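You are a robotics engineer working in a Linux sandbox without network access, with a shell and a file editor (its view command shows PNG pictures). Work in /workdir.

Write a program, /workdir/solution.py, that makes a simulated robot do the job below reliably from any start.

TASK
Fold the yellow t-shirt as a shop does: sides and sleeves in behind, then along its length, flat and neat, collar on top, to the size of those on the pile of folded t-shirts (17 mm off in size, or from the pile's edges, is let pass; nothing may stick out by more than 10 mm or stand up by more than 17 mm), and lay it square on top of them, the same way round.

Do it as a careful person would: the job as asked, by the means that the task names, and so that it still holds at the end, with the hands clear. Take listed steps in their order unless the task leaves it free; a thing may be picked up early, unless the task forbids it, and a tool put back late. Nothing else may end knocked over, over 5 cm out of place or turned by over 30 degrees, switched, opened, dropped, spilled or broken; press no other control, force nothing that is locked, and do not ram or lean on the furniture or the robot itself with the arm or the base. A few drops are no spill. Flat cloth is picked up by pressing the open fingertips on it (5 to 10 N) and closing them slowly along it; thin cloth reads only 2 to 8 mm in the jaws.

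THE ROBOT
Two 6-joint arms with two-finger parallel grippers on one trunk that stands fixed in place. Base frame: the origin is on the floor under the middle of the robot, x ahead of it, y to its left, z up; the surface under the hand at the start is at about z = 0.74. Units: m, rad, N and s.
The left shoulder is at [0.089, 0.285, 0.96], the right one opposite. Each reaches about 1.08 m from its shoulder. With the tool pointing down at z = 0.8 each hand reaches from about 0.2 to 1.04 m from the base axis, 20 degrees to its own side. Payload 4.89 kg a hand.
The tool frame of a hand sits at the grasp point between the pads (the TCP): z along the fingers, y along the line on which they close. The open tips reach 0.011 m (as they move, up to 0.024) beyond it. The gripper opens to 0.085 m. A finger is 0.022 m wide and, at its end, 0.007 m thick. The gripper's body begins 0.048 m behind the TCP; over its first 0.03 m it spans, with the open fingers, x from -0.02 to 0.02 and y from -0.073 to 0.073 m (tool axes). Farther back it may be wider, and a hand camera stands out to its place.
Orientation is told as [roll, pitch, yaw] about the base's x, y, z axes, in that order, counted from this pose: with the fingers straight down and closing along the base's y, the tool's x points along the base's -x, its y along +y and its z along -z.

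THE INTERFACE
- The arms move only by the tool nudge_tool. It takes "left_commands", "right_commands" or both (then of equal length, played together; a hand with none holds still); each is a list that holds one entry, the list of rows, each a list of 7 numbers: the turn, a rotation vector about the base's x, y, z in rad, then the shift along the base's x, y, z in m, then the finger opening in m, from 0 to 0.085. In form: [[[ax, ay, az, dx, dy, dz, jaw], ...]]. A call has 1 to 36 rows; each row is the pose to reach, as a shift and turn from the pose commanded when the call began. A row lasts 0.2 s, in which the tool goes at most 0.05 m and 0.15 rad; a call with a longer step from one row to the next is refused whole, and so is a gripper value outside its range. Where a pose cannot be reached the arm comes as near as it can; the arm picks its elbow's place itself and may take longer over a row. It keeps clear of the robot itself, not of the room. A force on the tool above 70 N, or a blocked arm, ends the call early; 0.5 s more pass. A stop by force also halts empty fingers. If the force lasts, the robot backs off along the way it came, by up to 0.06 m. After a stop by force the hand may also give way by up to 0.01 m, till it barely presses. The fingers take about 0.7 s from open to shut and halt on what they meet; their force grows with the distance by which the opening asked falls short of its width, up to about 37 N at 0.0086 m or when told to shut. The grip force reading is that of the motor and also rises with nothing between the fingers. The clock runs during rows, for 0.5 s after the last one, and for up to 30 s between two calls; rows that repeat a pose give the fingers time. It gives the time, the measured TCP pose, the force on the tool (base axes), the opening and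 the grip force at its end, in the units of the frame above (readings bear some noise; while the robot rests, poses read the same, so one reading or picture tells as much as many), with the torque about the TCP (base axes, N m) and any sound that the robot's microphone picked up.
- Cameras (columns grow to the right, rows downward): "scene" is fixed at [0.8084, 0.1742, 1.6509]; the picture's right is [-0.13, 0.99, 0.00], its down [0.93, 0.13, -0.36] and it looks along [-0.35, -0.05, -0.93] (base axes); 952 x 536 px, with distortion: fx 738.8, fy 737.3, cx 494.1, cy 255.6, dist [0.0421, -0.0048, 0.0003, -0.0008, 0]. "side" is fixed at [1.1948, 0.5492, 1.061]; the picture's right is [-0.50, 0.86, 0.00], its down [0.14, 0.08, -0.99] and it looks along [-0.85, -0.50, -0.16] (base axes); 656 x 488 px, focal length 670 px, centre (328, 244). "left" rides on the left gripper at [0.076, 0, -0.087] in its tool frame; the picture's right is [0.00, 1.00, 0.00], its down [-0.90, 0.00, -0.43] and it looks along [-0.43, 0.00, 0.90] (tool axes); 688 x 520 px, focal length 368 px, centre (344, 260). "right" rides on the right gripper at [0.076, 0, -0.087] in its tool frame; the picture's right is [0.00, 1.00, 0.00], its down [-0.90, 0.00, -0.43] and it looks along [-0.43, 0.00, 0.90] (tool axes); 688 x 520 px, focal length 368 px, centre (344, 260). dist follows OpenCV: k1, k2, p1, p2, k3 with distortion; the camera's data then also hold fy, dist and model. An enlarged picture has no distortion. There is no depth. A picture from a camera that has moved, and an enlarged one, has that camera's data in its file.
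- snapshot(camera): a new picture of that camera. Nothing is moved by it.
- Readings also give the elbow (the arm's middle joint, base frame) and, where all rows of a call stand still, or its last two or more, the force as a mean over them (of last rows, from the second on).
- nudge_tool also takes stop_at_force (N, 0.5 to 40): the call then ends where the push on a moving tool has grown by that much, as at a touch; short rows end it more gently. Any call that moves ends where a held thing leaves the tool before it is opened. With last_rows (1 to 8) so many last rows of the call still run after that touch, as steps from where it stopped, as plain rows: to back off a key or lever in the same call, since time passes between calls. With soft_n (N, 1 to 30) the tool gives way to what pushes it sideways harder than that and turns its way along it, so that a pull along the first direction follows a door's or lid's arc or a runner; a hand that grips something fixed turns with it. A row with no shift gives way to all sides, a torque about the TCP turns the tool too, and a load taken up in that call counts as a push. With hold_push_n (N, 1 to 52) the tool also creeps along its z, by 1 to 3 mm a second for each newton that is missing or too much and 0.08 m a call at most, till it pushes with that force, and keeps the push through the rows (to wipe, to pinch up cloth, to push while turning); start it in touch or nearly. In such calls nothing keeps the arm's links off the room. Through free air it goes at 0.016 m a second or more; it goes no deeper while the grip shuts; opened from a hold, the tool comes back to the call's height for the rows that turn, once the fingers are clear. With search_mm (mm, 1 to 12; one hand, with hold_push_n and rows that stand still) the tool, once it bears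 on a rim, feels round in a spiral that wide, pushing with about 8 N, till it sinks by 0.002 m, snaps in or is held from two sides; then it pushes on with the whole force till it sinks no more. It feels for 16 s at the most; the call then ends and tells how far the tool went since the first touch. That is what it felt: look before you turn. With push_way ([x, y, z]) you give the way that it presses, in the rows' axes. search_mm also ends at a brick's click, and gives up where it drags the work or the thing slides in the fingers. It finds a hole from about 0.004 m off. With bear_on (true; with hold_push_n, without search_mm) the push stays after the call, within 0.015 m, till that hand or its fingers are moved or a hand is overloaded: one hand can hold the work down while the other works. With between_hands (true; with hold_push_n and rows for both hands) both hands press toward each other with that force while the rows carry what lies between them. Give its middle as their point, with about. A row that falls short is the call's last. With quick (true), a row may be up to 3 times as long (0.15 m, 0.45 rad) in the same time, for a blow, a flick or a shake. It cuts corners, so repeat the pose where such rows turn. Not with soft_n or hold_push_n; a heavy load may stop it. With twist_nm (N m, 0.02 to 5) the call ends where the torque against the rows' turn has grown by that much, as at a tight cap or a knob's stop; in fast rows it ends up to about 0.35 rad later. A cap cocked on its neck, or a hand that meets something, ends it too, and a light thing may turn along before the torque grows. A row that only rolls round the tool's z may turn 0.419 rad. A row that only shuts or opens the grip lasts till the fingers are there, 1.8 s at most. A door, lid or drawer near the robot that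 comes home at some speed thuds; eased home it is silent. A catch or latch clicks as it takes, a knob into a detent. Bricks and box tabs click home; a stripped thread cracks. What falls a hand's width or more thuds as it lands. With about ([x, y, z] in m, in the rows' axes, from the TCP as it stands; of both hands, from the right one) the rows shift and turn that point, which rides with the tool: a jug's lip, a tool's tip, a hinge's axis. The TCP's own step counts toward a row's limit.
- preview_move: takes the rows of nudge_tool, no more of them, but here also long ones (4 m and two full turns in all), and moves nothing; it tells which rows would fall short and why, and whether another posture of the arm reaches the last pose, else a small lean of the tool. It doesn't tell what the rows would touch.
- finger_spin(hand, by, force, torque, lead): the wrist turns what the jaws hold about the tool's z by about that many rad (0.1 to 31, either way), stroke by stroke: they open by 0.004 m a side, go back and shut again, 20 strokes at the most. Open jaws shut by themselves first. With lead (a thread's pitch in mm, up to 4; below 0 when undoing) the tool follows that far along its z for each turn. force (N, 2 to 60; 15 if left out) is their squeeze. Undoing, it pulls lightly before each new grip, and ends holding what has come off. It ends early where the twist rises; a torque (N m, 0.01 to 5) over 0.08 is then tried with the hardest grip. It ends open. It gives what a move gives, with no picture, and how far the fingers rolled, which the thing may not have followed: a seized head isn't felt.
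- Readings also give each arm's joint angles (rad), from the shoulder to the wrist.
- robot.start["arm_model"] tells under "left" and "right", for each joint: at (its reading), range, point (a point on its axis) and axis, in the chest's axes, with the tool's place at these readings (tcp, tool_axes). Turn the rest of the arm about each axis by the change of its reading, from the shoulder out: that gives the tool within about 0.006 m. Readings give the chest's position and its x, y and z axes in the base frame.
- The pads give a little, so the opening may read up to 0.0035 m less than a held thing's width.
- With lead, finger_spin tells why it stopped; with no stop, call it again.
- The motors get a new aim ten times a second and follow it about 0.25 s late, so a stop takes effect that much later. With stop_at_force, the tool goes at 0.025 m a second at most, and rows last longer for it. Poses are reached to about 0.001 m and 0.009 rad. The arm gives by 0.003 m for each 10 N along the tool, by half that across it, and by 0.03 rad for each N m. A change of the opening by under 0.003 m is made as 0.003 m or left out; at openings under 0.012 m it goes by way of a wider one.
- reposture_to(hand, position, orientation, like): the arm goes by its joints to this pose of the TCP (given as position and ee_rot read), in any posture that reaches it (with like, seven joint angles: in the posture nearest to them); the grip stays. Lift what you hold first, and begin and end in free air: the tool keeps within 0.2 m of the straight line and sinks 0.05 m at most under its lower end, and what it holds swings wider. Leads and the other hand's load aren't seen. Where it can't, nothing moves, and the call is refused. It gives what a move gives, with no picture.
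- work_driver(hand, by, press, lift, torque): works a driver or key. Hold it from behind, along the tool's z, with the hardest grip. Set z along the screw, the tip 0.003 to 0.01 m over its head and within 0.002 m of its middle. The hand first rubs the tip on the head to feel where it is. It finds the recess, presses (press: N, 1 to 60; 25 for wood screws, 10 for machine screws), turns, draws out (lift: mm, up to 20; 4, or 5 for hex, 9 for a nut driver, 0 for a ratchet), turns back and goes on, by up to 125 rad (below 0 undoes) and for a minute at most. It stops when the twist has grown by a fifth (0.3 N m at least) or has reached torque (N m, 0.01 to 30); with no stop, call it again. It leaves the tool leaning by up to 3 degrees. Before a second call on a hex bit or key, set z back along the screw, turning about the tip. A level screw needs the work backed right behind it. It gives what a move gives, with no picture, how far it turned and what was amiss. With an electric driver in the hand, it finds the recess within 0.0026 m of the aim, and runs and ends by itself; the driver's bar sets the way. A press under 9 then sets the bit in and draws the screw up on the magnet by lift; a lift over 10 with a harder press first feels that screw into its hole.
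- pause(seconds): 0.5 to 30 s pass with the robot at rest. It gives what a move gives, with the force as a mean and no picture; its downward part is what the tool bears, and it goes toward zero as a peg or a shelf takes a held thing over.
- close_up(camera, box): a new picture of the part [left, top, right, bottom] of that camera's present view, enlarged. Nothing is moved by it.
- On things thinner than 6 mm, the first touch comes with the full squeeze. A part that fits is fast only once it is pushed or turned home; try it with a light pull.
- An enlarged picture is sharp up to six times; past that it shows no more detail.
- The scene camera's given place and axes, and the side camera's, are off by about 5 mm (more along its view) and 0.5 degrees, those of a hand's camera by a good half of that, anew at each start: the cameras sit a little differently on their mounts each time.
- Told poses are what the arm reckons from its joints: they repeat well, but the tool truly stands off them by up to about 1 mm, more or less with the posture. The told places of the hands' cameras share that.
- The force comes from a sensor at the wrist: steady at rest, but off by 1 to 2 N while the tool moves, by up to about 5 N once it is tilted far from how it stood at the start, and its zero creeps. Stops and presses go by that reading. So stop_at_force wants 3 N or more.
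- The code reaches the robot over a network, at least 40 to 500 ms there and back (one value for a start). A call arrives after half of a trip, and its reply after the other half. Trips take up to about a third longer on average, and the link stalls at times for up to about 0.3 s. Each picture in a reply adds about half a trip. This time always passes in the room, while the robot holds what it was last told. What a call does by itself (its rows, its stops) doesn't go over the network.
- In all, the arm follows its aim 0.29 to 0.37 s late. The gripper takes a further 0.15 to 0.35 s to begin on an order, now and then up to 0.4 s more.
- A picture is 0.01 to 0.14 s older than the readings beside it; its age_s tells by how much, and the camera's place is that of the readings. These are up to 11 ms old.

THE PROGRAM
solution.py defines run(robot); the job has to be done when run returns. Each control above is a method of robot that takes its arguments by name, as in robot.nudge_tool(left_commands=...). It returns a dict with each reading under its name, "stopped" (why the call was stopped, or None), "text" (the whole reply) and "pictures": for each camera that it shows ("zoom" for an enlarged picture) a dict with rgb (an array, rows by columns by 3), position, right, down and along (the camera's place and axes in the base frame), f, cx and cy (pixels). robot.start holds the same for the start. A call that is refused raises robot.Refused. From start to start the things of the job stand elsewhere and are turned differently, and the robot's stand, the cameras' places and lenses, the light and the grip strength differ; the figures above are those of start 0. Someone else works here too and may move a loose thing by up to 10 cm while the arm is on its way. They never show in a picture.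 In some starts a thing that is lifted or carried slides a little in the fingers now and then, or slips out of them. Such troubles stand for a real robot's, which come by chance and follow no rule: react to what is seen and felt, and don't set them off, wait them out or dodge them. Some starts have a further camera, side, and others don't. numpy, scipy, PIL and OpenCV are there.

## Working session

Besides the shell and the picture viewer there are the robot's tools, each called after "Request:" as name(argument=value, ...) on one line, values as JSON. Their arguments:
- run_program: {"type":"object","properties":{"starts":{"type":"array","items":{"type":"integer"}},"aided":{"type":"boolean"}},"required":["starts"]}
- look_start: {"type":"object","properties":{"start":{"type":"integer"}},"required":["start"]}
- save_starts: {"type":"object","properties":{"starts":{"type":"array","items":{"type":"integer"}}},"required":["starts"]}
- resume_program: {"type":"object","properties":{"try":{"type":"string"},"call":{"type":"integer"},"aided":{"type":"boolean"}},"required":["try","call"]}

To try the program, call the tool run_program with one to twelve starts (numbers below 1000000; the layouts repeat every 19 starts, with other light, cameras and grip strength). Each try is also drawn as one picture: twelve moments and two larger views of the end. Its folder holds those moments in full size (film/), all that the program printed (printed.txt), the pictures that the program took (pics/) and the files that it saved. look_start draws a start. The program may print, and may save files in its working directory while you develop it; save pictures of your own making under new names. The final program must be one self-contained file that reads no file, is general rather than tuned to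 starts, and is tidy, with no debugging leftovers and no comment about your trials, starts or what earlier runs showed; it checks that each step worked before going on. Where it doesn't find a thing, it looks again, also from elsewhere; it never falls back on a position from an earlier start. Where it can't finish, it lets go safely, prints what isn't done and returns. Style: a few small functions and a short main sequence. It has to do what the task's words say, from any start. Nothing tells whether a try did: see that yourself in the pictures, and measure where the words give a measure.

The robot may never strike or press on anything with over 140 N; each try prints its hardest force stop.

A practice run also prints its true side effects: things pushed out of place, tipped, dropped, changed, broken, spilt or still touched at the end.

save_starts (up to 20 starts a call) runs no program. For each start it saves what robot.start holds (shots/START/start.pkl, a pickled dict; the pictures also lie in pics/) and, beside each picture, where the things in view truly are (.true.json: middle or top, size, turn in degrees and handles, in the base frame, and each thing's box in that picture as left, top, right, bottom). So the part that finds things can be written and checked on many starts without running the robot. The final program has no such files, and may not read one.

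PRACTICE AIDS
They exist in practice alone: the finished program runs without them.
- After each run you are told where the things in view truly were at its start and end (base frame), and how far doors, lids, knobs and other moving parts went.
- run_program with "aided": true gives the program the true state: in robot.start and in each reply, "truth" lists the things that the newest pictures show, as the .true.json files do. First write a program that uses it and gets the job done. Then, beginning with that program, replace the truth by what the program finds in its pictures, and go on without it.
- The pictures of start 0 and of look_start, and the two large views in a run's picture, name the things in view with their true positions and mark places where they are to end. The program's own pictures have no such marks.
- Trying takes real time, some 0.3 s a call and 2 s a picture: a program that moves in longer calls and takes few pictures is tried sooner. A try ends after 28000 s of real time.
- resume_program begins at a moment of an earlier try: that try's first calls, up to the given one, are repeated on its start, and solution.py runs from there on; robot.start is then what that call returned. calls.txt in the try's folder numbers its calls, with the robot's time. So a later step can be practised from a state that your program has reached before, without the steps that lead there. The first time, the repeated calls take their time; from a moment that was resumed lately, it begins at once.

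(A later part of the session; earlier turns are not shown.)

Request:
run_program(starts=[62,63,64,65,66,75], aided=true)

```text
start 62: the program ran to its end; ended at 357 s after 218 calls; force stops 0; side effects: boat tee is still touched; picture: runs/048_start62/film.png
truly, at the start (base frame, m): yellow t-shirt middle [0.642, -0.463, 0.766], its own corners (two of the hem, then the upper outer ends) [[0.634, -0.479, 0.741], [0.695, -0.452, 0.741], [0.733, -0.434, 0.745], [0.562, -0.521, 0.741]], the middle of its top edge [0.757, -0.474, 0.741], 24% lying open
truly, at the end (base frame, m): yellow t-shirt middle [0.336, -0.501, 1.042], its own corners (two of the hem, then the upper outer ends) [[0.356, -0.389, 0.934], [0.336, -0.256, 1.081], [0.326, -0.453, 0.9], [0.333, -0.684, 0.994]], the middle of its top edge [0.27, -0.647, 1.046], 22% lying open

start 63: the program ran to its end; ended at 505 s after 255 calls; force stops 0; side effects: tee pile was pushed out of place; tee pile is still touched; boat tee is still touched; picture: runs/048_start63/film.png
truly, at the start (base frame, m): yellow t-shirt middle [0.577, -0.101, 0.766], its own corners (two of the hem, then the upper outer ends) [[0.577, -0.12, 0.741], [0.62, -0.069, 0.741], [0.646, -0.036, 0.745], [0.531, -0.189, 0.741]], the middle of its top edge [0.685, -0.062, 0.741], 24% lying open
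truly, at the end (base frame, m): yellow t-shirt middle [1.028, -0.499, 0.753], its own corners (two of the hem, then the upper outer ends) [[1.084, -0.551, 0.753], [1.053, -0.58, 0.748], [1.08, -0.507, 0.754], [1.016, -0.496, 0.745]], the middle of its top edge [1.11, -0.573, 0.742], 28% lying open; folded green t-shirt middle [0.847, -0.298, 0.75], turned -144.0 degrees; folded blue t-shirt middle [0.844, -0.295, 0.77], turned -138.0 degrees; cotton reel middle [1.144, -0.105, 0.758], turned 0.0 degrees; plastic bobbin middle [1.147, -0.035, 0.746], turned 0.0 degrees

start 64: the program ran to its end; ended at 368 s after 151 calls; force stops 0; side effects: boat tee is still touched; picture: runs/048_start64/film.png
truly, at the start (base frame, m): yellow t-shirt middle [0.575, -0.216, 0.766], its own corners (two of the hem, then the upper outer ends) [[0.563, -0.231, 0.741], [0.629, -0.218, 0.741], [0.67, -0.21, 0.745], [0.484, -0.254, 0.741]], the middle of its top edge [0.684, -0.255, 0.741], 24% lying open; folded blue t-shirt middle [0.919, -0.339, 0.771], turned -162.0 degrees
truly, at the end (base frame, m): yellow t-shirt middle [0.372, -0.334, 1.018], its own corners (two of the hem, then the upper outer ends) [[0.337, -0.185, 0.891], [0.345, -0.121, 1.103], [0.376, -0.266, 1.063], [0.371, -0.513, 0.924]], the middle of its top edge [0.365, -0.49, 1.111], 24% lying open

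start 65: the program ran to its end; ended at 382 s after 222 calls; force stops 0; side effects: boat tee is still touched; picture: runs/048_start65/film.png
truly, at the start (base frame, m): yellow t-shirt middle [0.655, -0.515, 0.766], its own corners (two of the hem, then the upper outer ends) [[0.657, -0.534, 0.741], [0.695, -0.479, 0.741], [0.719, -0.444, 0.745], [0.616, -0.606, 0.741]], the middle of its top edge [0.76, -0.467, 0.741], 24% lying open
truly, at the end (base frame, m): yellow t-shirt middle [0.525, -0.424, 0.749], its own corners (two of the hem, then the upper outer ends) [[0.332, -0.578, 0.755], [0.339, -0.465, 0.753], [0.654, -0.403, 0.748], [0.591, -0.399, 0.781]], the middle of its top edge [0.708, -0.395, 0.742], 55% lying open; folded blue t-shirt middle [0.971, -0.524, 0.771], turned 167.0 degrees; folded green t-shirt middle [0.97, -0.534, 0.75], turned 164.0 degrees

start 66: the program ran to its end; ended at 381 s after 332 calls; force stops 0; side effects: boat tee is still touched; picture: runs/048_start66/film.png
truly, at the start (base frame, m): yellow t-shirt middle [0.603, -0.528, 0.766], its own corners (two of the hem, then the upper outer ends) [[0.591, -0.543, 0.741], [0.657, -0.53, 0.741], [0.698, -0.522, 0.745], [0.512, -0.566, 0.741]], the middle of its top edge [0.712, -0.567, 0.741], 24% lying open
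truly, at the end (base frame, m): yellow t-shirt middle [0.316, -0.467, 0.993], its own corners (two of the hem, then the upper outer ends) [[0.251, -0.498, 0.894], [0.271, -0.69, 1.122], [0.3, -0.583, 0.804], [0.351, -0.238, 1.122]], the middle of its top edge [0.352, -0.347, 0.895], 23% lying open

start 75: the program ran to its end; ended at 475 s after 216 calls; force stops 0; side effects: tee pile was pushed out of place; boat tee is still touched; picture: runs/048_start75/film.png
truly, at the start (base frame, m): yellow t-shirt middle [0.704, -0.427, 0.766], its own corners (two of the hem, then the upper outer ends) [[0.698, -0.445, 0.741], [0.755, -0.409, 0.741], [0.79, -0.385, 0.745], [0.633, -0.496, 0.741]], the middle of its top edge [0.819, -0.422, 0.741], 24% lying open
truly, at the end (base frame, m): yellow t-shirt middle [0.912, -0.53, 0.794], its own corners (two of the hem, then the upper outer ends) [[1.03, -0.583, 0.795], [0.897, -0.588, 0.79], [0.936, -0.588, 0.792], [0.914, -0.495, 0.795]], the middle of its top edge [0.972, -0.621, 0.784], 31% lying open; folded blue t-shirt middle [0.924, -0.541, 0.771], turned -145.0 degrees
```

```bash
cd /workdir; cat > tools/lg.sh <<'E'
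#!/bin/bash
# lg.sh RUN_ST [n]
grep -v "^\[\|   K \|WHY\|PILES\|MARKS\|NO OPTION\|PINCH\|^begin" runs/${1/_/_start}/log.txt | sed 's/grips.*//' | cut -c4-${3:-150} | uniq -c | sed 's/^ *1 //' | head -${2:-70}
E
chmod +x tools/lg.sh; for s in 62 63 64; do echo == $s; tools/lg.sh 048_$s; done
```

```text
== 62
TABLE (0.244-0.208j) -0.5 support 8.2
PILE (0.928-0.391j) local (0.685+0.177j) yaw 153.8 size 0.232 0.189 h 0.030
SHIRT area 0.034 up False score 97 uneven 13.77 collar 0.55 at (0.407+0.245j) dir 74
PREVIEW can_follow<can_do<plan_lay left hand would fall short: row 36 (row 15: joint 6 at its end (1 is at the shoulder); short by 0.016 m and 1.20
PLAN cost 1.69 end (0.5+0.27j) forward -6 
PRINT Setback: a hand fell short of its aim
SHIRT area 0.046 up False score 119 uneven 13.77 collar 0.37 at (0.161+0.291j) dir 12
PLAN cost 0.36 end (0.46+0.29j) forward 4 
SHIRT area 0.106 up True score 259 uneven 6.83 collar 0.91 at (0.399+0.283j) dir 140
PLAN cost 13.29 end (0.44+0.29j) forward 10 
SHIRT area 0.146 up False score 326 uneven 0.67 collar 0.88 at (0.335+0.274j) dir 9
SHIFTS now ((0.335+0.274j), 9, 14.0) of 100 [((0.319+0.166j), 4, 3.8), ((0.322+0.187j), 1, 4.2), ((0.317+0.147j), 3, 4.5)]
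TOWFOLD to (0.319+0.166j) turn -5
FOLD cost 4.9 {'r': 0.27, 'l': 0.25}
SHIRT area 0.114 up False score 218 uneven 2.65 collar 0.86 at (0.318+0.179j) dir 3
FOLD cost 0.0 {'r': 0.26}
SHIRT area 0.081 up False score 127 uneven 5.90 collar 0.86 at (0.295+0.178j) dir 8
FOLD cost 0.0 {'r': 0.59}
SHIRT area 0.074 up False score 120 uneven 6.55 collar 0.86 at (0.306+0.17j) dir 9
BOX strip 0.438 x 0.177 out 21 extent [-0.221 -0.109  0.091] top 0.780 local (0.311+0.171j)
PREVIEW can_follow<free_way<can_do left hand would fall short: row 21 (row 21: the arm would meet the other arm; short by 0.004 m and 0.017 rad; an
PREVIEW can_follow<free_way<can_do right hand would fall short: row 33 (row 30: the arm would meet the other arm; short by 0.015 m and 0.087 rad; a
PREVIEW can_follow<free_way<can_do left hand would fall short: row 33 (row 33: the arm would meet the other arm; short by 0.004 m and 0.017 rad; an
PREVIEW can_follow<free_way<can_do left hand would fall short: row 25 (row 25: the arm would meet the other arm; short by 0.004 m and 0.017 rad; an
PREVIEW can_follow<free_way<can_do left hand would fall short: row 28 (row 28: the arm would meet the other arm; short by 0.03 m and 0.0 rad; anoth
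PREVIEW can_follow<free_way<can_do left hand would fall short: row 23 (row 23: the arm would meet the other arm; short by 0.047 m and 0.0 rad; anot
PREVIEW can_follow<free_way<can_do left hand would fall short: row 21 (row 21: the arm would meet the other arm; short by 0.004 m and 0.0 rad; anot
PREVIEW can_follow<free_way<can_do right hand would fall short: row 33 (row 30: the arm would meet the other arm; short by 0.017 m and 0.087 rad; a
PREVIEW can_follow<free_way<can_do left hand would fall short: row 33 (row 33: the arm would meet the other arm; short by 0.004 m and 0.0 rad; anot
PREVIEW can_follow<free_way<can_do left hand would fall short: row 25 (row 25: the arm would meet the other arm; short by 0.004 m and 0.0 rad; anot
PREVIEW can_follow<free_way<can_do left hand would fall short: row 28 (row 28: the arm would meet the other arm; short by 0.03 m and 0.0 rad; anoth
PREVIEW can_follow<free_way<can_do left hand would fall short: row 23 (row 23: the arm would meet the other arm; short by 0.047 m and 0.0 rad; anot
PREVIEW can_follow<free_way<can_do left hand would fall short: row 21 (row 21: the arm would meet the other arm; short by 0.004 m and 0.017 rad; an
PREVIEW can_follow<free_way<can_do right hand would fall short: row 32 (row 29: the arm would meet the other arm; short by 0.01 m and 0.052 rad; an
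PREVIEW can_follow<free_way<can_do left hand would fall short: row 32 (row 32: the arm would meet the other arm; short by 0.004 m and 0.017 rad; an
PREVIEW can_follow<free_way<can_do left hand would fall short: row 25 (row 25: the arm would meet the other arm; short by 0.004 m and 0.017 rad; an
PREVIEW can_follow<free_way<can_do left hand would fall short: row 28 (row 28: the arm would meet the other arm; short by 0.03 m and 0.0 rad; anoth
PREVIEW can_follow<free_way<can_do left hand would fall short: row 23 (row 23: the arm would meet the other arm; short by 0.049 m and 0.0 rad; anot
PREVIEW can_follow<free_way<can_do left hand would fall short: row 21 (row 21: the arm would meet the other arm; short by 0.004 m and 0.017 rad; an
PREVIEW can_follow<free_way<can_do right hand would fall short: row 33 (row 30: the arm would meet the other arm; short by 0.015 m and 0.087 rad; a
PREVIEW can_follow<free_way<can_do left hand would fall short: row 33 (row 33: the arm would meet the other arm; short by 0.004 m and 0.017 rad; an
PREVIEW can_follow<free_way<can_do left hand would fall short: row 25 (row 25: the arm would meet the other arm; short by 0.004 m and 0.017 rad; an
PREVIEW can_follow<free_way<can_do left hand would fall short: row 28 (row 28: the arm would meet the other arm; short by 0.03 m and 0.0 rad; anoth
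PREVIEW can_follow<free_way<can_do left hand would fall short: row 23 (row 23: the arm would meet the other arm; short by 0.047 m and 0.0 rad; anot
PREVIEW can_follow<free_way<can_do left hand would fall short: row 21 (row 21: the arm would meet the other arm; short by 0.004 m and 0.0 rad; anot
PREVIEW can_follow<free_way<can_do right hand would fall short: row 32 (row 29: the arm would meet the other arm; short by 0.011 m and 0.052 rad; a
PREVIEW can_follow<free_way<can_do left hand would fall short: row 32 (row 32: the arm would meet the other arm; short by 0.004 m and 0.0 rad; anot
PREVIEW can_follow<free_way<can_do left hand would fall short: row 25 (row 25: the arm would meet the other arm; short by 0.004 m and 0.0 rad; anot
PREVIEW can_follow<free_way<can_do left hand would fall short: row 28 (row 28: the arm would meet the other arm; short by 0.03 m and 0.0 rad; anoth
PREVIEW can_follow<free_way<can_do left hand would fall short: row 23 (row 23: the arm would meet the other arm; short by 0.047 m and 0.0 rad; anot
PREVIEW can_follow<free_way<can_do left hand would fall short: row 21 (row 21: the arm would meet the other arm; short by 0.004 m and 0.0 rad; anot
PREVIEW can_follow<free_way<can_do right hand would fall short: row 33 (row 30: the arm would meet the other arm; short by 0.017 m and 0.087 rad; a
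PREVIEW can_follow<free_way<can_do left hand would fall short: row 33 (row 33: the arm would meet the other arm; short by 0.004 m and 0.0 rad; anot
PREVIEW can_follow<free_way<can_do left hand would fall short: row 25 (row 25: the arm would meet the other arm; short by 0.004 m and 0.0 rad; anot
PREVIEW can_follow<free_way<can_do left hand would fall short: row 28 (row 28: the arm would meet the other arm; short by 0.03 m and 0.0 rad; anoth
PREVIEW can_follow<free_way<can_do left hand would fall short: row 23 (row 23: the arm would meet the other arm; short by 0.046 m and 0.0 rad; anot
PREVIEW can_follow<free_way<can_do left hand would fall short: row 21 (row 21: the arm would meet the other arm; short by 0.004 m and 0.017 rad; an
PREVIEW can_follow<free_way<can_do right hand would fall short: row 32 (row 29: the arm would meet the other arm; short by 0.009 m and 0.052 rad; a
PREVIEW can_follow<free_way<can_do left hand would fall short: row 32 (row 32: the arm would meet the other arm; short by 0.004 m and 0.017 rad; an
PREVIEW can_follow<free_way<can_do left hand would fall short: row 25 (row 25: the arm would meet the other arm; short by 0.004 m and 0.017 rad; an
PREVIEW can_follow<free_way<can_do left hand would fall short: row 28 (row 28: the arm would meet the other arm; short by 0.03 m and 0.0 rad; anoth
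PREVIEW can_follow<free_way<can_do left hand would fall short: row 23 (row 23: the arm would meet the other arm; short by 0.047 m and 0.0 rad; anot
PREVIEW can_follow<free_way<can_do left hand would fall short: row 21 (row 21: the arm would meet the other arm; short by 0.004 m and 0.0 rad; anot
PREVIEW can_follow<free_way<can_do right hand would fall short: row 32 (row 29: the arm would meet the other arm; short by 0.01 m and 0.052 rad; an
PREVIEW can_follow<free_way<can_do left hand would fall short: row 32 (row 32: the arm would meet the other arm; short by 0.004 m and 0.0 rad; anot
PREVIEW can_follow<free_way<can_do left hand would fall short: row 25 (row 25: the arm would meet the other arm; short by 0.004 m and 0.0 rad; anot
PREVIEW can_follow<free_way<can_do left hand would fall short: row 28 (row 28: the arm would meet the other arm; short by 0.03 m and 0.0 rad; anoth
PREVIEW can_follow<free_way<can_do left hand would fall short: row 23 (row 23: the arm would meet the other arm; short by 0.047 m and 0.0 rad; anot
PREVIEW can_follow<free_way<can_do left hand would fall short: row 21 (row 21: the arm would meet the other arm; short by 0.004 m and 0.017 rad; an
PREVIEW can_follow<free_way<can_do right hand would fall short: row 33 (row 30: the arm would meet the other arm; short by 0.015 m and 0.087 rad; a
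== 63
TABLE (0.23+0.05j) 0.0 support 9.6
PILE (0.955-0.184j) local (0.725+0.234j) yaw -171.0 size 0.230 0.189 h 0.034
SHIRT area 0.035 up False score 100 uneven 13.77 collar 0.57 at (0.347+0.147j) dir 52
PLAN cost 0.39 end (0.24+0.27j) forward 170 
SHIRT area 0.107 up False score 211 uneven 6.24 collar 0.75 at (0.319+0.243j) dir 37
PLAN cost 0.41 end (0.18+0.29j) forward 165 
SHIRT area 0.142 up True score 334 uneven 0.68 collar 0.92 at (0.296+0.261j) dir 168
PLAN cost 1.93 end (0.44+0.27j) forward -5 
SHIRT area 0.144 up False score 336 uneven 0.55 collar 0.93 at (0.318+0.284j) dir -4
SHIFTS now ((0.318+0.284j), -4, 4.5) of 200 [((0.34+0.114j), 4, 0.6), ((0.337+0.134j), 3, 0.6), ((0.337+0.133j), 10, 0.4)]
TOWFOLD to (0.34+0.114j) turn 8
FOLD cost 1.1 {'l': 0.11, 'r': 0.6}
SHIRT area 0.114 up False score 229 uneven 2.59 collar 0.92 at (0.333+0.133j) dir 3
FOLD cost 1.0 {'r': 0.14, 'l': 0.6}
SHIRT area 0.079 up False score 110 uneven 6.12 collar 0.63 at (0.321+0.123j) dir 9
BOX strip 0.435 x 0.189 out 4 extent [-0.219 -0.097  0.096] top 0.787 local (0.326+0.125j)
FOLD cost 0.6 {'l': 0.6, 'r': 0.6}
BOX lined 0.218 x 0.191 out 2 extent [-0.11  -0.097  0.097] top 0.779 local (0.175+0.125j)
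RELIEF peak 34 at (31+78j) med 24 true 39
BOX bundle 0.220 x 0.192 out 2 extent [-0.111 -0.098  0.098] top 0.779 local (0.174+0.125j)
PILE (0.957-0.184j) local (0.727+0.234j) yaw -171.5 size 0.232 0.190 h 0.030
BOX lined 0.218 x 0.191 out 2 extent [-0.11  -0.098  0.097] top 0.779 local (0.175+0.125j)
PILE (0.956-0.184j) local (0.726+0.234j) yaw -170.8 size 0.231 0.189 h 0.032
DEPOT [0.726+0.234j 0.498+0.511j] 0.27
SLIDE [0.19+0.13j 0.77+0.49j] 1.75 4 {'right': 'lean 0.13'}
BOX lined 0.215 x 0.195 out 5 extent [-0.11  -0.1    0.101] top 0.780 local (0.763+0.499j)
PILE (0.988-0.192j) local (0.758+0.242j) yaw -136.7 size 0.229 0.189 h 0.034
SLIDE [0.76+0.48j 0.49+0.5j ] 0.58 4 {'right': 'lean 0.10'}
BOX lined 0.216 x 0.190 out 5 extent [-0.11  -0.097  0.098] top 0.779 local (0.5+0.509j)
PILE (0.988-0.192j) local (0.758+0.242j) yaw -136.6 size 0.229 0.188 h 0.034
SLIDE [0.74+0.26j 0.71+0.25j] 0.0 16 {'right': 'lean 0.16'}
BOX lined 0.216 x 0.190 out 5 extent [-0.11  -0.097  0.098] top 0.779 local (0.5+0.509j)
PILE (0.962-0.185j) local (0.732+0.235j) yaw -137.4 size 0.229 0.188 h 0.034
SLIDE [0.49+0.5j  0.9 +0.42j] -0.0 4 None
PRINT Setback: a spot to press on is out of reach
BOX lined 0.216 x 0.190 out 5 extent [-0.11  -0.097  0.098] top 0.779 local (0.5+0.509j)
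PILE (0.963-0.185j) local (0.733+0.235j) yaw -137.9 size 0.230 0.189 h 0.032
DEPOT [0.615+0.343j 0.809+0.558j] 0.29
SLIDE [0.49+0.5j  0.8 +0.55j] -0.01 4 {'right': 'lean 0.38'}
BOX lined 0.215 x 0.193 out 6 extent [-0.112 -0.098  0.101] top 0.778 local (0.803+0.553j)
PILE (0.962-0.185j) local (0.732+0.235j) yaw -137.4 size 0.229 0.188 h 0.034
SLIDE [0.72+0.25j 0.6 +0.36j] 0.0 16 {'right': 'lean 0.06'}
BOX lined 0.215 x 0.192 out 6 extent [-0.112 -0.098  0.101] top 0.778 local (0.803+0.553j)
PILE (0.844-0.292j) local (0.614+0.342j) yaw -137.4 size 0.229 0.188 h 0.034
TOW from (283-3j) turn -0.6
E CAP
== 64
TABLE (0.238-0.05j) 0.0 support 11.7
PILE (0.916-0.336j) local (0.678+0.286j) yaw -161.5 size 0.230 0.189 h 0.030
SHIRT area 0.034 up False score 95 uneven 13.77 collar 0.58 at (0.335+0.164j) dir 99
PLAN cost 0.58 end (0.46+0.27j) forward -5 
SHIRT area 0.109 up True score 270 uneven 6.86 collar 0.92 at (0.368+0.262j) dir 130
PLAN cost 2.96 end (0.44+0.27j) forward -5 
SHIRT area 0.133 up False score 256 uneven 0.75 collar 0.85 at (0.295+0.279j) dir -6
PREVIEW can_follow<free_way<can_do left hand would fall short: row 20 (row 20: the arm would meet the other arm; short by 0.004 m and 0.017 rad; an
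PREVIEW can_follow<free_way<can_do right hand would fall short: row 32 (row 30: the arm would meet the other arm; short by 0.026 m and 0.122 rad; a
PREVIEW can_follow<free_way<can_do left hand would fall short: row 32 (row 32: the arm would meet the other arm; short by 0.004 m and 0.017 rad; an
PREVIEW can_follow<free_way<can_do left hand would fall short: row 26 (row 26: the arm would meet the other arm; short by 0.004 m and 0.017 rad; an
PREVIEW can_follow<free_way<can_do left hand would fall short: row 28 (row 28: the arm would meet the other arm; short by 0.03 m and 0.0 rad; anoth
PREVIEW can_follow<free_way<can_do left hand would fall short: row 22 (row 22: the arm would meet the other arm; short by 0.034 m and 0.0 rad; anot
PREVIEW can_follow<free_way<can_do left hand would fall short: row 20 (row 20: the arm would meet the other arm; short by 0.004 m and 0.017 rad; an
PREVIEW can_follow<free_way<can_do right hand would fall short: row 33 (row 30: the arm would meet the other arm; short by 0.004 m and 0.017 rad; a
PREVIEW can_follow<free_way<can_do left hand would fall short: row 33 (row 33: the arm would meet the other arm; short by 0.004 m and 0.017 rad; an
PREVIEW can_follow<free_way<can_do left hand would fall short: row 26 (row 26: the arm would meet the other arm; short by 0.004 m and 0.017 rad; an
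PREVIEW can_follow<free_way<can_do left hand would fall short: row 28 (row 28: the arm would meet the other arm; short by 0.03 m and 0.0 rad; anoth
PREVIEW can_follow<free_way<can_do left hand would fall short: row 22 (row 22: the arm would meet the other arm; short by 0.037 m and 0.0 rad; anot
SHIFTS now ((0.295+0.279j), -6, 6.0) of 200 [((0.309+0.107j), 9, 2.6), ((0.311+0.088j), 2, 2.2), ((0.311+0.087j), 11, 2.4)]
TOWFOLD to (0.309+0.107j) turn 16
FOLD cost 1.1 {'l': -0.0, 'r': 0.5}
SHIRT area 0.111 up False score 199 uneven 2.89 collar 0.83 at (0.3+0.133j) dir 7
FOLD cost 0.0 {'r': 0.53}
SHIRT area 0.108 up False score 193 uneven 3.22 collar 0.79 at (0.3+0.136j) dir 6
FOLD cost 0.7 {'r': 0.38, 'l': 0.6}
SHIRT area 0.075 up False score 120 uneven 6.53 collar 0.76 at (0.301+0.117j) dir 11
BOX strip 0.423 x 0.186 out 13 extent [-0.215 -0.103  0.105] top 0.774 local (0.301+0.117j)
FOLD cost 3.0 {'l': 0.6, 'r': 0.0}
BOX lined 0.224 x 0.190 out 12 extent [-0.114 -0.104  0.099] top 0.780 local (0.132+0.1j)
RELIEF peak 62 at (13-78j) med 24 true 40
BOX bundle 0.225 x 0.191 out 10 extent [-0.114 -0.102  0.1  ] top 0.780 local (0.131+0.099j)
PRINT Setback: the fold has a part that stands up
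PILE (0.916-0.336j) local (0.678+0.286j) yaw -161.5 size 0.229 0.189 h 0.030
SHIRT area 0.043 up True score 102 uneven 13.77 collar 0.74 at (0.14+0.1j) dir -179
PLAN cost 0.60 end (0.48+0.27j) forward 0 
SHIRT area 0.090 up False score 128 uneven 5.11 collar 0.69 at (0.356+0.239j) dir -100
PLAN cost 0.19 end (0.16+0.31j) forward 165 
SHIRT area 0.092 up False score 134 uneven 13.77 collar 0.47 at (0.248+0.276j) dir 18
PLAN cost 0.29 end (0.52+0.27j) forward 0 
E CAP
```

```bash
cd /workdir; for s in 65 66 75; do echo == $s; tools/lg.sh 048_$s; done
```

```text
== 65
TABLE (0.278-0.262j) 0.0 support 15.2
PILE (0.966-0.526j) local (0.688+0.264j) yaw 167.1 size 0.230 0.189 h 0.044
SHIRT area 0.036 up False score 99 uneven 13.77 collar 0.56 at (0.375+0.25j) dir 45
PREVIEW can_follow<can_do<plan_lay left hand would fall short: row 36 (row 15: joint 6 at its end (1 is at the shoulder); short by 0.016 m and 1.23
PREVIEW can_follow<free_way<can_do left hand would fall short: row 33 (row 24: joint 6 at its end (1 is at the shoulder); short by 0.006 m and 1.16
PREVIEW can_follow<free_way<can_do left hand would fall short: row 36 (row 15: joint 6 at its end (1 is at the shoulder); short by 0.014 m and 1.20
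PREVIEW can_follow<free_way<can_do left hand would fall short: row 36 (row 30: joint 6 at its end (1 is at the shoulder); short by 0.012 m and 1.18
PREVIEW can_follow<free_way<can_do left hand would fall short: row 36 (row 28: joint 6 at its end (1 is at the shoulder); short by 0.006 m and 1.18
PREVIEW can_follow<free_way<can_do left hand would fall short: row 36 (row 26: joint 6 at its end (1 is at the shoulder); short by 0.006 m and 1.13
PREVIEW can_follow<free_way<can_do left hand would fall short: row 35 (row 25: joint 6 at its end (1 is at the shoulder); short by 0.008 m and 1.16
PLAN cost 4.89 end (0.42+0.23j) forward 10 
SHIRT area 0.098 up True score 200 uneven 8.12 collar 0.68 at (0.349+0.215j) dir 150
PLAN cost 14.18 end (0.42+0.27j) forward 5 
SHIRT area 0.134 up False score 242 uneven 1.13 collar 0.68 at (0.286+0.259j) dir 3
PREVIEW can_follow<free_way<can_do left hand would fall short: row 22 (row 21: the arm would meet the other arm; short by 0.013 m and 0.017 rad; an
PREVIEW can_follow<free_way<can_do right hand would fall short: row 29 (row 23: the arm would meet the other arm; short by 0.022 m and 0.052 rad; a
PREVIEW can_follow<free_way<can_do left hand would fall short: row 29 (row 28: the arm would meet the other arm; short by 0.012 m and 0.0 rad; anot
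PREVIEW can_follow<free_way<can_do left hand would fall short: row 26 (row 25: the arm would meet the other arm; short by 0.01 m and 0.0 rad; anoth
PREVIEW can_follow<free_way<can_do left hand would fall short: row 28 (row 27: the arm would meet the other arm; short by 0.026 m and 0.0 rad; anot
PREVIEW can_follow<free_way<can_do left hand would fall short: row 28 (row 25: the arm would meet the other arm; short by 0.006 m and 0.0 rad; anot
PREVIEW can_follow<free_way<can_do left hand would fall short: row 24 (row 24: the arm would meet the other arm; short by 0.037 m and 5.253 rad; an
PREVIEW can_follow<free_way<can_do left hand would fall short: row 31 (row 24: the arm would meet the other arm; short by 0.026 m and 5.882 rad; an
PREVIEW can_follow<free_way<can_do left hand would fall short: row 31 (row 31: the arm would meet the other arm; short by 0.037 m and 5.184 rad; an
PREVIEW can_follow<free_way<can_do left hand would fall short: row 28 (row 28: the arm would meet the other arm; short by 0.038 m and 5.219 rad; an
PREVIEW can_follow<free_way<can_do left hand would fall short: row 30 (row 28: joint 6 at its end (1 is at the shoulder); short by 0.01 m and 1.606
PREVIEW can_follow<free_way<can_do left hand would fall short: row 27 (row 26: the arm would meet the other arm; short by 0.041 m and 5.952 rad; an
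PREVIEW can_follow<free_way<can_do left hand would fall short: row 22 (row 21: the arm would meet the other arm; short by 0.013 m and 0.017 rad; an
PREVIEW can_follow<free_way<can_do left hand would fall short: row 23 (row 21: the arm would meet the other arm; short by 0.028 m and 0.017 rad; an
PREVIEW can_follow<free_way<can_do left hand would fall short: row 29 (row 28: the arm would meet the other arm; short by 0.009 m and 0.0 rad; anot
PREVIEW can_follow<free_way<can_do left hand would fall short: row 27 (row 26: the arm would meet the other arm; short by 0.013 m and 0.017 rad; an
PREVIEW can_follow<free_way<can_do left hand would fall short: row 28 (row 27: the arm would meet the other arm; short by 0.02 m and 0.0 rad; anoth
PREVIEW can_follow<free_way<can_do left hand would fall short: row 24 (row 22: the arm would meet the other arm; short by 0.013 m and 0.017 rad; an
PREVIEW can_follow<free_way<can_do left hand would fall short: row 23 (row 23: joint 6 at its end (1 is at the shoulder); short by 0.012 m and 1.60
PREVIEW can_follow<free_way<can_do left hand would fall short: row 30 (row 24: joint 6 at its end (1 is at the shoulder); short by 0.005 m and 1.62
PREVIEW can_follow<free_way<can_do left hand would fall short: row 30 (row 30: joint 6 at its end (1 is at the shoulder); short by 0.012 m and 1.60
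PREVIEW can_follow<free_way<can_do left hand would fall short: row 28 (row 28: joint 6 at its end (1 is at the shoulder); short by 0.012 m and 1.60
PREVIEW can_follow<free_way<can_do left hand would fall short: row 30 (row 28: joint 6 at its end (1 is at the shoulder); short by 0.01 m and 1.588
PREVIEW can_follow<free_way<can_do left hand would fall short: row 26 (row 26: the arm would meet the other arm; short by 0.034 m and 4.939 rad; an
PREVIEW can_follow<free_way<can_do left hand would fall short: row 21 (row 21: the arm would meet the other arm; short by 0.023 m and 0.017 rad; an
PREVIEW can_follow<free_way<can_do right hand would fall short: row 27 (row 23: the arm would meet the other arm; short by 0.035 m and 0.07 rad; an
PREVIEW can_follow<free_way<can_do left hand would fall short: row 27 (row 27: the arm would meet the other arm; short by 0.022 m and 0.017 rad; an
PREVIEW can_follow<free_way<can_do left hand would fall short: row 26 (row 26: the arm would meet the other arm; short by 0.025 m and 0.017 rad; an
PREVIEW can_follow<free_way<can_do left hand would fall short: row 28 (row 27: the arm would meet the other arm; short by 0.039 m and 0.0 rad; anot
PREVIEW can_follow<free_way<can_do left hand would fall short: row 23 (row 21: the arm would meet the other arm; short by 0.006 m and 0.0 rad; anot
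PREVIEW can_follow<free_way<can_do left hand would fall short: row 24 (row 24: joint 6 at its end (1 is at the shoulder); short by 0.011 m and 1.57
PREVIEW can_follow<free_way<can_do left hand would fall short: row 30 (row 24: the arm would meet the other arm; short by 0.007 m and 5.463 rad; an
PREVIEW can_follow<free_way<can_do left hand would fall short: row 30 (row 30: joint 6 at its end (1 is at the shoulder); short by 0.012 m and 1.57
PREVIEW can_follow<free_way<can_do left hand would fall short: row 28 (row 28: joint 6 at its end (1 is at the shoulder); short by 0.012 m and 1.57
PREVIEW can_follow<free_way<can_do left hand would fall short: row 36 (row 33: joint 6 at its end (1 is at the shoulder); short by 0.012 m and 1.37
PREVIEW can_follow<free_way<can_do left hand would fall short: row 36 (row 33: joint 3 at its end (1 is at the shoulder); short by 0.025 m and 3.96
PREVIEW can_follow<can_do<plan_lay left hand would fall short: row 36 (row 35: joint 6 at its end (1 is at the shoulder); short by 0.02 m and 1.553
PREVIEW can_follow<free_way<can_do left hand would fall short: row 23 (row 23: joint 6 at its end (1 is at the shoulder); short by 0.012 m and 1.60
PREVIEW can_follow<free_way<can_do left hand would fall short: row 30 (row 24: joint 6 at its end (1 is at the shoulder); short by 0.006 m and 1.60
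PREVIEW can_follow<free_way<can_do left hand would fall short: row 30 (row 30: joint 6 at its end (1 is at the shoulder); short by 0.011 m and 1.58
PREVIEW can_follow<free_way<can_do left hand would fall short: row 28 (row 28: joint 6 at its end (1 is at the shoulder); short by 0.011 m and 1.58
PREVIEW can_follow<free_way<can_do left hand would fall short: row 30 (row 28: joint 6 at its end (1 is at the shoulder); short by 0.01 m and 1.571
PREVIEW can_follow<free_way<can_do left hand would fall short: row 27 (row 26: joint 6 at its end (1 is at the shoulder); short by 0.011 m and 1.60
PREVIEW can_follow<free_way<can_do left hand would fall short: row 21 (row 21: the arm would meet the other arm; short by 0.004 m and 0.0 rad; anot
PREVIEW can_follow<free_way<can_do right hand would fall short: row 27 (row 23: the arm would meet the other arm; short by 0.007 m and 0.017 rad; a
PREVIEW can_follow<free_way<can_do left hand would fall short: row 27 (row 27: the arm would meet the other arm; short by 0.004 m and 0.0 rad; anot
PREVIEW can_follow<free_way<can_do left hand would fall short: row 25 (row 25: the arm would meet the other arm; short by 0.004 m and 0.0 rad; anot
PREVIEW can_follow<free_way<can_do left hand would fall short: row 28 (row 28: the arm would meet the other arm; short by 0.011 m and 0.0 rad; anot
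PREVIEW can_follow<free_way<can_do left hand would fall short: row 23 (row 22: the arm would meet the other arm; short by 0.019 m and 0.0 rad; anot
PREVIEW can_follow<can_do<plan_lay left hand would fall short: row 36 (row 35: joint 6 at its end (1 is at the shoulder); short by 0.019 m and 1.51
PLAN cost 32.58 end (0.16+0.23j) forward 175 
SHIRT area 0.139 up True score 266 uneven 0.84 collar 0.62 at (0.302+0.204j) dir 171
PLAN cost 15.01 end (0.42+0.25j) forward 5 
PRINT Setback: a hand fell short of its aim
SHIRT area 0.051 up True score 120 uneven 13.77 collar 0.55 at (0.134+0.208j) dir -7
PLAN cost 0.86 end (0.42+0.27j) forward 10 
== 66
TABLE (0.774-0.262j) 0.0 support 5.5
TABLE (0.23-0.262j) 0.0 support 14.2
PILE (0.929-0.448j) local (0.699+0.186j) yaw -163.5 size 0.230 0.190 h 0.038
SHIRT area 0.036 up False score 95 uneven 13.77 collar 0.59 at (0.375+0.259j) dir 99
PREVIEW can_follow<can_do<plan_lay left hand would fall short: row 36 (row 24: joint 6 at its end (1 is at the shoulder); short by 0.019 m and 1.48
PREVIEW can_follow<free_way<can_do right hand would fall short: row 25 (row 24: the arm would meet the other arm; short by 0.012 m and 4.59 rad; an
PREVIEW can_follow<free_way<can_do left hand would fall short: row 36 (row 35: the arm would meet the other arm; short by 0.015 m and 0.017 rad; no
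PREVIEW can_follow<free_way<can_do right hand would fall short: row 28 (row 27: the arm would meet the other arm; short by 0.007 m and 4.067 rad; a
PREVIEW can_follow<free_way<can_do right hand would fall short: row 32 (row 28: the arm would meet the other arm; short by 0.007 m and 2.025 rad; a
PREVIEW can_follow<free_way<can_do right hand would fall short: row 28 (row 26: the arm would meet the other arm; short by 0.012 m and 4.102 rad; a
PREVIEW can_follow<free_way<can_do right hand would fall short: row 33 (row 29: the arm would meet the other arm; short by 0.013 m and 4.102 rad; a
PREVIEW can_follow<can_do<plan_lay left hand would fall short: row 36 (row 20: joint 6 at its end (1 is at the shoulder); short by 0.024 m and 1.60
PREVIEW can_follow<can_do<plan_lay left hand would fall short: row 36 (row 25: joint 3 at its end (1 is at the shoulder); short by 0.026 m and 3.57
PREVIEW can_follow<can_do<plan_lay left hand would fall short: row 36 (row 24: joint 6 at its end (1 is at the shoulder); short by 0.02 m and 1.553
PREVIEW can_follow<can_do<plan_lay left hand would fall short: row 36 (row 25: joint 6 at its end (1 is at the shoulder); short by 0.007 m and 1.58
SLIDE [0.37+0.26j 0.22+0.22j] 0.0 4 {'right': 'lean 0.00'}
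SHIRT area 0.038 up False score 104 uneven 13.77 collar 0.49 at (0.226+0.222j) dir 89
      2 PREVIEW can_follow<can_do<plan_lay left hand would fall short: row 36 (row 24: joint 6 at its end (1 is at the shoulder); short by 0.024 m and 1.67
      2 PREVIEW can_follow<can_do<plan_lay left hand would fall short: row 36 (row 21: joint 6 at its end (1 is at the shoulder); short by 0.012 m and 1.64
      2 PREVIEW can_follow<can_do<plan_lay left hand would fall short: row 36 (row 23: joint 6 at its end (1 is at the shoulder); short by 0.008 m and 1.60
      2 PREVIEW can_follow<can_do<plan_lay left hand would fall short: row 36 (row 24: joint 6 at its end (1 is at the shoulder); short by 0.012 m and 1.67
      2 PREVIEW can_follow<can_do<plan_lay left hand would fall short: row 36 (row 26: joint 3 at its end (1 is at the shoulder); short by 0.02 m and 3.735
      2 PREVIEW can_follow<can_do<plan_lay left hand would fall short: row 36 (row 21: joint 6 at its end (1 is at the shoulder); short by 0.012 m and 1.65
      2 PREVIEW can_follow<can_do<plan_lay left hand would fall short: row 36 (row 24: joint 6 at its end (1 is at the shoulder); short by 0.014 m and 1.51
SLIDE [0.23+0.22j 0.22+0.22j] 0.52 4 {'right': 'lean 0.00'}
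SHIRT area 0.039 up False score 108 uneven 55.56 collar 0.00 at (0.224+0.218j) dir 48
PREVIEW can_follow<can_do<plan_lay left hand would fall short: row 36 (row 25: joint 3 at its end (1 is at the shoulder); short by 0.054 m and 4.55
PREVIEW can_follow<can_do<plan_lay right hand would fall short: row 22 (row 17: joint 6 at its end (1 is at the shoulder); short by 0.003 m and 0.7
PREVIEW can_follow<can_do<plan_lay left hand would fall short: row 36 (row 25: joint 3 at its end (1 is at the shoulder); short by 0.032 m and 4.60
PREVIEW can_follow<can_do<plan_lay left hand would fall short: row 36 (row 25: joint 6 at its end (1 is at the shoulder); short by 0.009 m and 1.53
SLIDE [0.22+0.22j 0.22+0.22j] -1.57 4 {'right': 'lean 0.00'}
SHIRT area 0.039 up False score 102 uneven 13.77 collar 0.14 at (0.207+0.212j) dir 112
PREVIEW can_follow<can_do<plan_lay left hand would fall short: row 36 (row 24: joint 6 at its end (1 is at the shoulder); short by 0.011 m and 1.71
PREVIEW can_follow<free_way<can_do left hand would fall short: row 29 (row 26: joint 3 at its end (1 is at the shoulder); short by 0.02 m and 4.102
PREVIEW can_follow<free_way<can_do left hand would fall short: row 36 (row 18: joint 3 at its end (1 is at the shoulder); short by 0.038 m and 4.22
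PREVIEW can_follow<free_way<can_do left hand would fall short: row 36 (row 34: joint 3 at its end (1 is at the shoulder); short by 0.02 m and 4.102
PREVIEW can_follow<free_way<can_do left hand would fall short: row 33 (row 30: joint 3 at its end (1 is at the shoulder); short by 0.02 m and 4.102
PREVIEW can_follow<free_way<can_do left hand would fall short: row 30 (row 30: joint 3 at its end (1 is at the shoulder); short by 0.021 m and 4.38
PREVIEW can_follow<free_way<can_do left hand would fall short: row 31 (row 27: joint 3 at its end (1 is at the shoulder); short by 0.017 m and 3.49
      2 PREVIEW can_follow<can_do<plan_lay left hand would fall short: row 36 (row 22: joint 6 at its end (1 is at the shoulder); short by 0.02 m and 1.606
PREVIEW can_follow<can_do<plan_lay left hand would fall short: row 36 (row 23: joint 6 at its end (1 is at the shoulder); short by 0.009 m and 1.69
PREVIEW can_follow<can_do<plan_lay left hand would fall short: row 36 (row 24: joint 6 at its end (1 is at the shoulder); short by 0.021 m and 1.67
PREVIEW can_follow<free_way<can_do left hand would fall short: row 29 (row 26: joint 3 at its end (1 is at the shoulder); short by 0.02 m and 4.102
PREVIEW can_follow<free_way<can_do left hand would fall short: row 36 (row 18: joint 3 at its end (1 is at the shoulder); short by 0.038 m and 4.22
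PREVIEW can_follow<free_way<can_do left hand would fall short: row 36 (row 34: joint 3 at its end (1 is at the shoulder); short by 0.02 m and 4.102
PREVIEW can_follow<free_way<can_do left hand would fall short: row 33 (row 30: joint 3 at its end (1 is at the shoulder); short by 0.02 m and 4.102
PREVIEW can_follow<free_way<can_do left hand would fall short: row 30 (row 30: joint 3 at its end (1 is at the shoulder); short by 0.021 m and 4.38
PREVIEW can_follow<free_way<can_do left hand would fall short: row 31 (row 27: joint 3 at its end (1 is at the shoulder); short by 0.017 m and 3.49
      2 PREVIEW can_follow<can_do<plan_lay left hand would fall short: row 36 (row 23: joint 6 at its end (1 is at the shoulder); short by 0.017 m and 1.48
SLIDE [0.21+0.21j 0.22+0.22j] -0.52 4 {'right': 'lean 0.00'}
SHIRT area 0.040 up False score 103 uneven 13.77 collar 0.00 at (0.214+0.213j) dir 132
PLAN cost 4.44 end (0.46+0.23j) forward 10 
SHIRT area 0.107 up False score 186 uneven 5.74 collar 0.17 at (0.371+0.207j) dir -122
      2 PREVIEW can_follow<can_do<plan_lay left hand would fall short: row 22 (row 15: joint 6 at its end (1 is at the shoulder); short by 0.015 m and 1.11
      2 PREVIEW can_follow<can_do<plan_lay left hand would fall short: row 22 (row 14: joint 6 at its end (1 is at the shoulder); short by 0.016 m and 1.25
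      6 PREVIEW can_follow<can_do<plan_lay left hand would fall short: row 22 (row 15: joint 6 at its end (1 is at the shoulder); short by 0.015 m and 1.11
      2 PREVIEW can_follow<can_do<plan_lay left hand would fall short: row 22 (row 14: joint 6 at its end (1 is at the shoulder); short by 0.016 m and 1.25
      2 PREVIEW can_follow<can_do<plan_lay left hand would fall short: row 22 (row 14: joint 6 at its end (1 is at the shoulder); short by 0.016 m and 1.22
      2 PREVIEW can_follow<can_do<plan_lay left hand would fall short: row 27 (row 15: joint 6 at its end (1 is at the shoulder); short by 0.009 m and 1.22
      2 PREVIEW can_follow<can_do<plan_lay left hand would fall short: row 21 (row 14: joint 6 at its end (1 is at the shoulder); short by 0.016 m and 1.23
      2 PREVIEW can_follow<can_do<plan_lay left hand would fall short: row 22 (row 14: joint 6 at its end (1 is at the shoulder); short by 0.016 m and 1.22
      2 PREVIEW can_follow<can_do<plan_lay left hand would fall short: row 22 (row 15: joint 6 at its end (1 is at the shoulder); short by 0.009 m and 1.22
      2 PREVIEW can_follow<can_do<plan_lay left hand would fall short: row 22 (row 14: joint 6 at its end (1 is at the shoulder); short by 0.016 m and 1.25
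      2 PREVIEW can_follow<can_do<plan_lay left hand would fall short: row 22 (row 15: joint 6 at its end (1 is at the shoulder); short by 0.016 m and 1.15
      2 PREVIEW can_follow<can_do<plan_lay left hand would fall short: row 22 (row 14: joint 6 at its end (1 is at the shoulder); short by 0.016 m and 1.22
      2 PREVIEW can_follow<can_do<plan_lay left hand would fall short: row 21 (row 14: joint 6 at its end (1 is at the shoulder); short by 0.016 m and 1.22
SHIRT area 0.107 up False score 189 uneven 5.77 collar 0.18 at (0.371+0.208j) dir -122
      2 PREVIEW can_follow<can_do<plan_lay left hand would fall short: row 22 (row 15: joint 6 at its end (1 is at the shoulder); short by 0.015 m and 1.11
      2 PREVIEW can_follow<can_do<plan_lay left hand would fall short: row 22 (row 14: joint 6 at its end (1 is at the shoulder); short by 0.017 m and 1.23
      2 PREVIEW can_follow<can_do<plan_lay left hand would fall short: row 22 (row 14: joint 6 at its end (1 is at the shoulder); short by 0.016 m and 1.23
== 75
TABLE (0.286-0.25j) 0.0 support 12.6
PILE (0.91-0.534j) local (0.624+0.284j) yaw -179.6 size 0.229 0.188 h 0.036
SHIRT area 0.035 up False score 98 uneven 13.77 collar 0.55 at (0.416+0.174j) dir 66
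PLAN cost 2.92 end (0.46+0.25j) forward 0 
SHIRT area 0.105 up True score 249 uneven 6.87 collar 0.93 at (0.37+0.234j) dir 134
PLAN cost 14.92 end (0.4+0.27j) forward 10 
SHIRT area 0.136 up False score 253 uneven 0.64 collar 0.65 at (0.259+0.255j) dir 8
SHIFTS now ((0.259+0.255j), 8, 14.0) of 196 [((0.279+0.107j), 1, 3.2), ((0.276+0.127j), 2, 3.4), ((0.273+0.147j), 3, 3.9)]
TOWFOLD to (0.279+0.107j) turn -7
FOLD cost 3.5 {'r': 0.09, 'l': 0.44}
SHIRT area 0.115 up False score 213 uneven 2.54 collar 0.70 at (0.257+0.139j) dir 3
FOLD cost 0.0 {'r': 0.4}
SHIRT area 0.084 up False score 135 uneven 5.62 collar 0.67 at (0.249+0.122j) dir 7
FOLD cost 0.0 {'r': 0.58}
SHIRT area 0.080 up False score 130 uneven 5.96 collar 0.70 at (0.255+0.118j) dir 8
BOX strip 0.420 x 0.202 out 7 extent [-0.211 -0.107  0.105] top 0.783 local (0.258+0.119j)
FOLD cost 6.4 {'l': 0.2, 'r': 0.0}
BOX lined 0.217 x 0.201 out 10 extent [-0.11  -0.109  0.106] top 0.783 local (0.088+0.118j)
RELIEF peak 40 at (-56-82j) med 26 true 43
BOX bundle 0.218 x 0.203 out 9 extent [-0.111 -0.108  0.106] top 0.783 local (0.088+0.119j)
PILE (0.91-0.534j) local (0.624+0.284j) yaw -179.3 size 0.229 0.188 h 0.036
BOX lined 0.217 x 0.201 out 10 extent [-0.11  -0.109  0.105] top 0.783 local (0.088+0.118j)
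PILE (0.91-0.534j) local (0.624+0.284j) yaw -179.3 size 0.230 0.189 h 0.036
DEPOT [0.624+0.284j 0.357+0.525j] 0.27
SLIDE [0.1 +0.12j 0.63+0.54j] 1.61 4 {'right': 'lean 0.11'}
BOX lined 0.219 x 0.199 out 9 extent [-0.114 -0.104  0.102] top 0.782 local (0.613+0.55j)
PILE (0.94-0.54j) local (0.654+0.29j) yaw -149.0 size 0.230 0.189 h 0.034
SLIDE [0.61+0.53j 0.35+0.51j] 0.52 4 {'right': 'lean 0.04'}
BOX lined 0.219 x 0.202 out 7 extent [-0.114 -0.107  0.105] top 0.782 local (0.363+0.523j)
PILE (0.94-0.54j) local (0.654+0.29j) yaw -148.9 size 0.230 0.188 h 0.034
SLIDE [0.64+0.3j  0.61+0.29j] 0.0 16 {'right': 'lean 0.00'}
BOX lined 0.219 x 0.202 out 7 extent [-0.114 -0.107  0.104] top 0.782 local (0.363+0.523j)
PILE (0.912-0.535j) local (0.626+0.285j) yaw -148.9 size 0.230 0.188 h 0.034
SLIDE [0.36+0.51j 0.76+0.5j ] 0.1 4 {'right': 'lean 0.60'}
BOX lined 0.217 x 0.201 out 15 extent [-0.116 -0.108  0.104] top 0.782 local (0.754+0.51j)
PILE (0.916-0.534j) local (0.63+0.284j) yaw -144.9 size 0.230 0.188 h 0.034
      3 PREVIEW can_follow<free_way<can_do right hand would fall short: row 24 (row 24: joint 3 at its end (1 is at the shoulder); short by 0.015 m and 5.2
PREVIEW can_follow<free_way<can_do right hand would fall short: row 31 (row 31: joint 3 at its end (1 is at the shoulder); short by 0.028 m and 4.9
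PREVIEW can_follow<free_way<can_do right hand would fall short: row 28 (row 28: joint 3 at its end (1 is at the shoulder); short by 0.027 m and 5.4
PREVIEW can_follow<free_way<can_do right hand would fall short: row 28 (row 28: joint 3 at its end (1 is at the shoulder); short by 0.013 m and 5.5
SLIDE [0.75+0.5j  0.78+0.49j] 0.0 4 {'right': 'lean 0.70'}
BOX lined 0.213 x 0.202 out 14 extent [-0.12  -0.108  0.104] top 0.783 local (0.784+0.509j)
PILE (0.916-0.534j) local (0.63+0.284j) yaw -145.0 size 0.230 0.188 h 0.034
TOW from (273-3j) turn -1.2
E CAP
```

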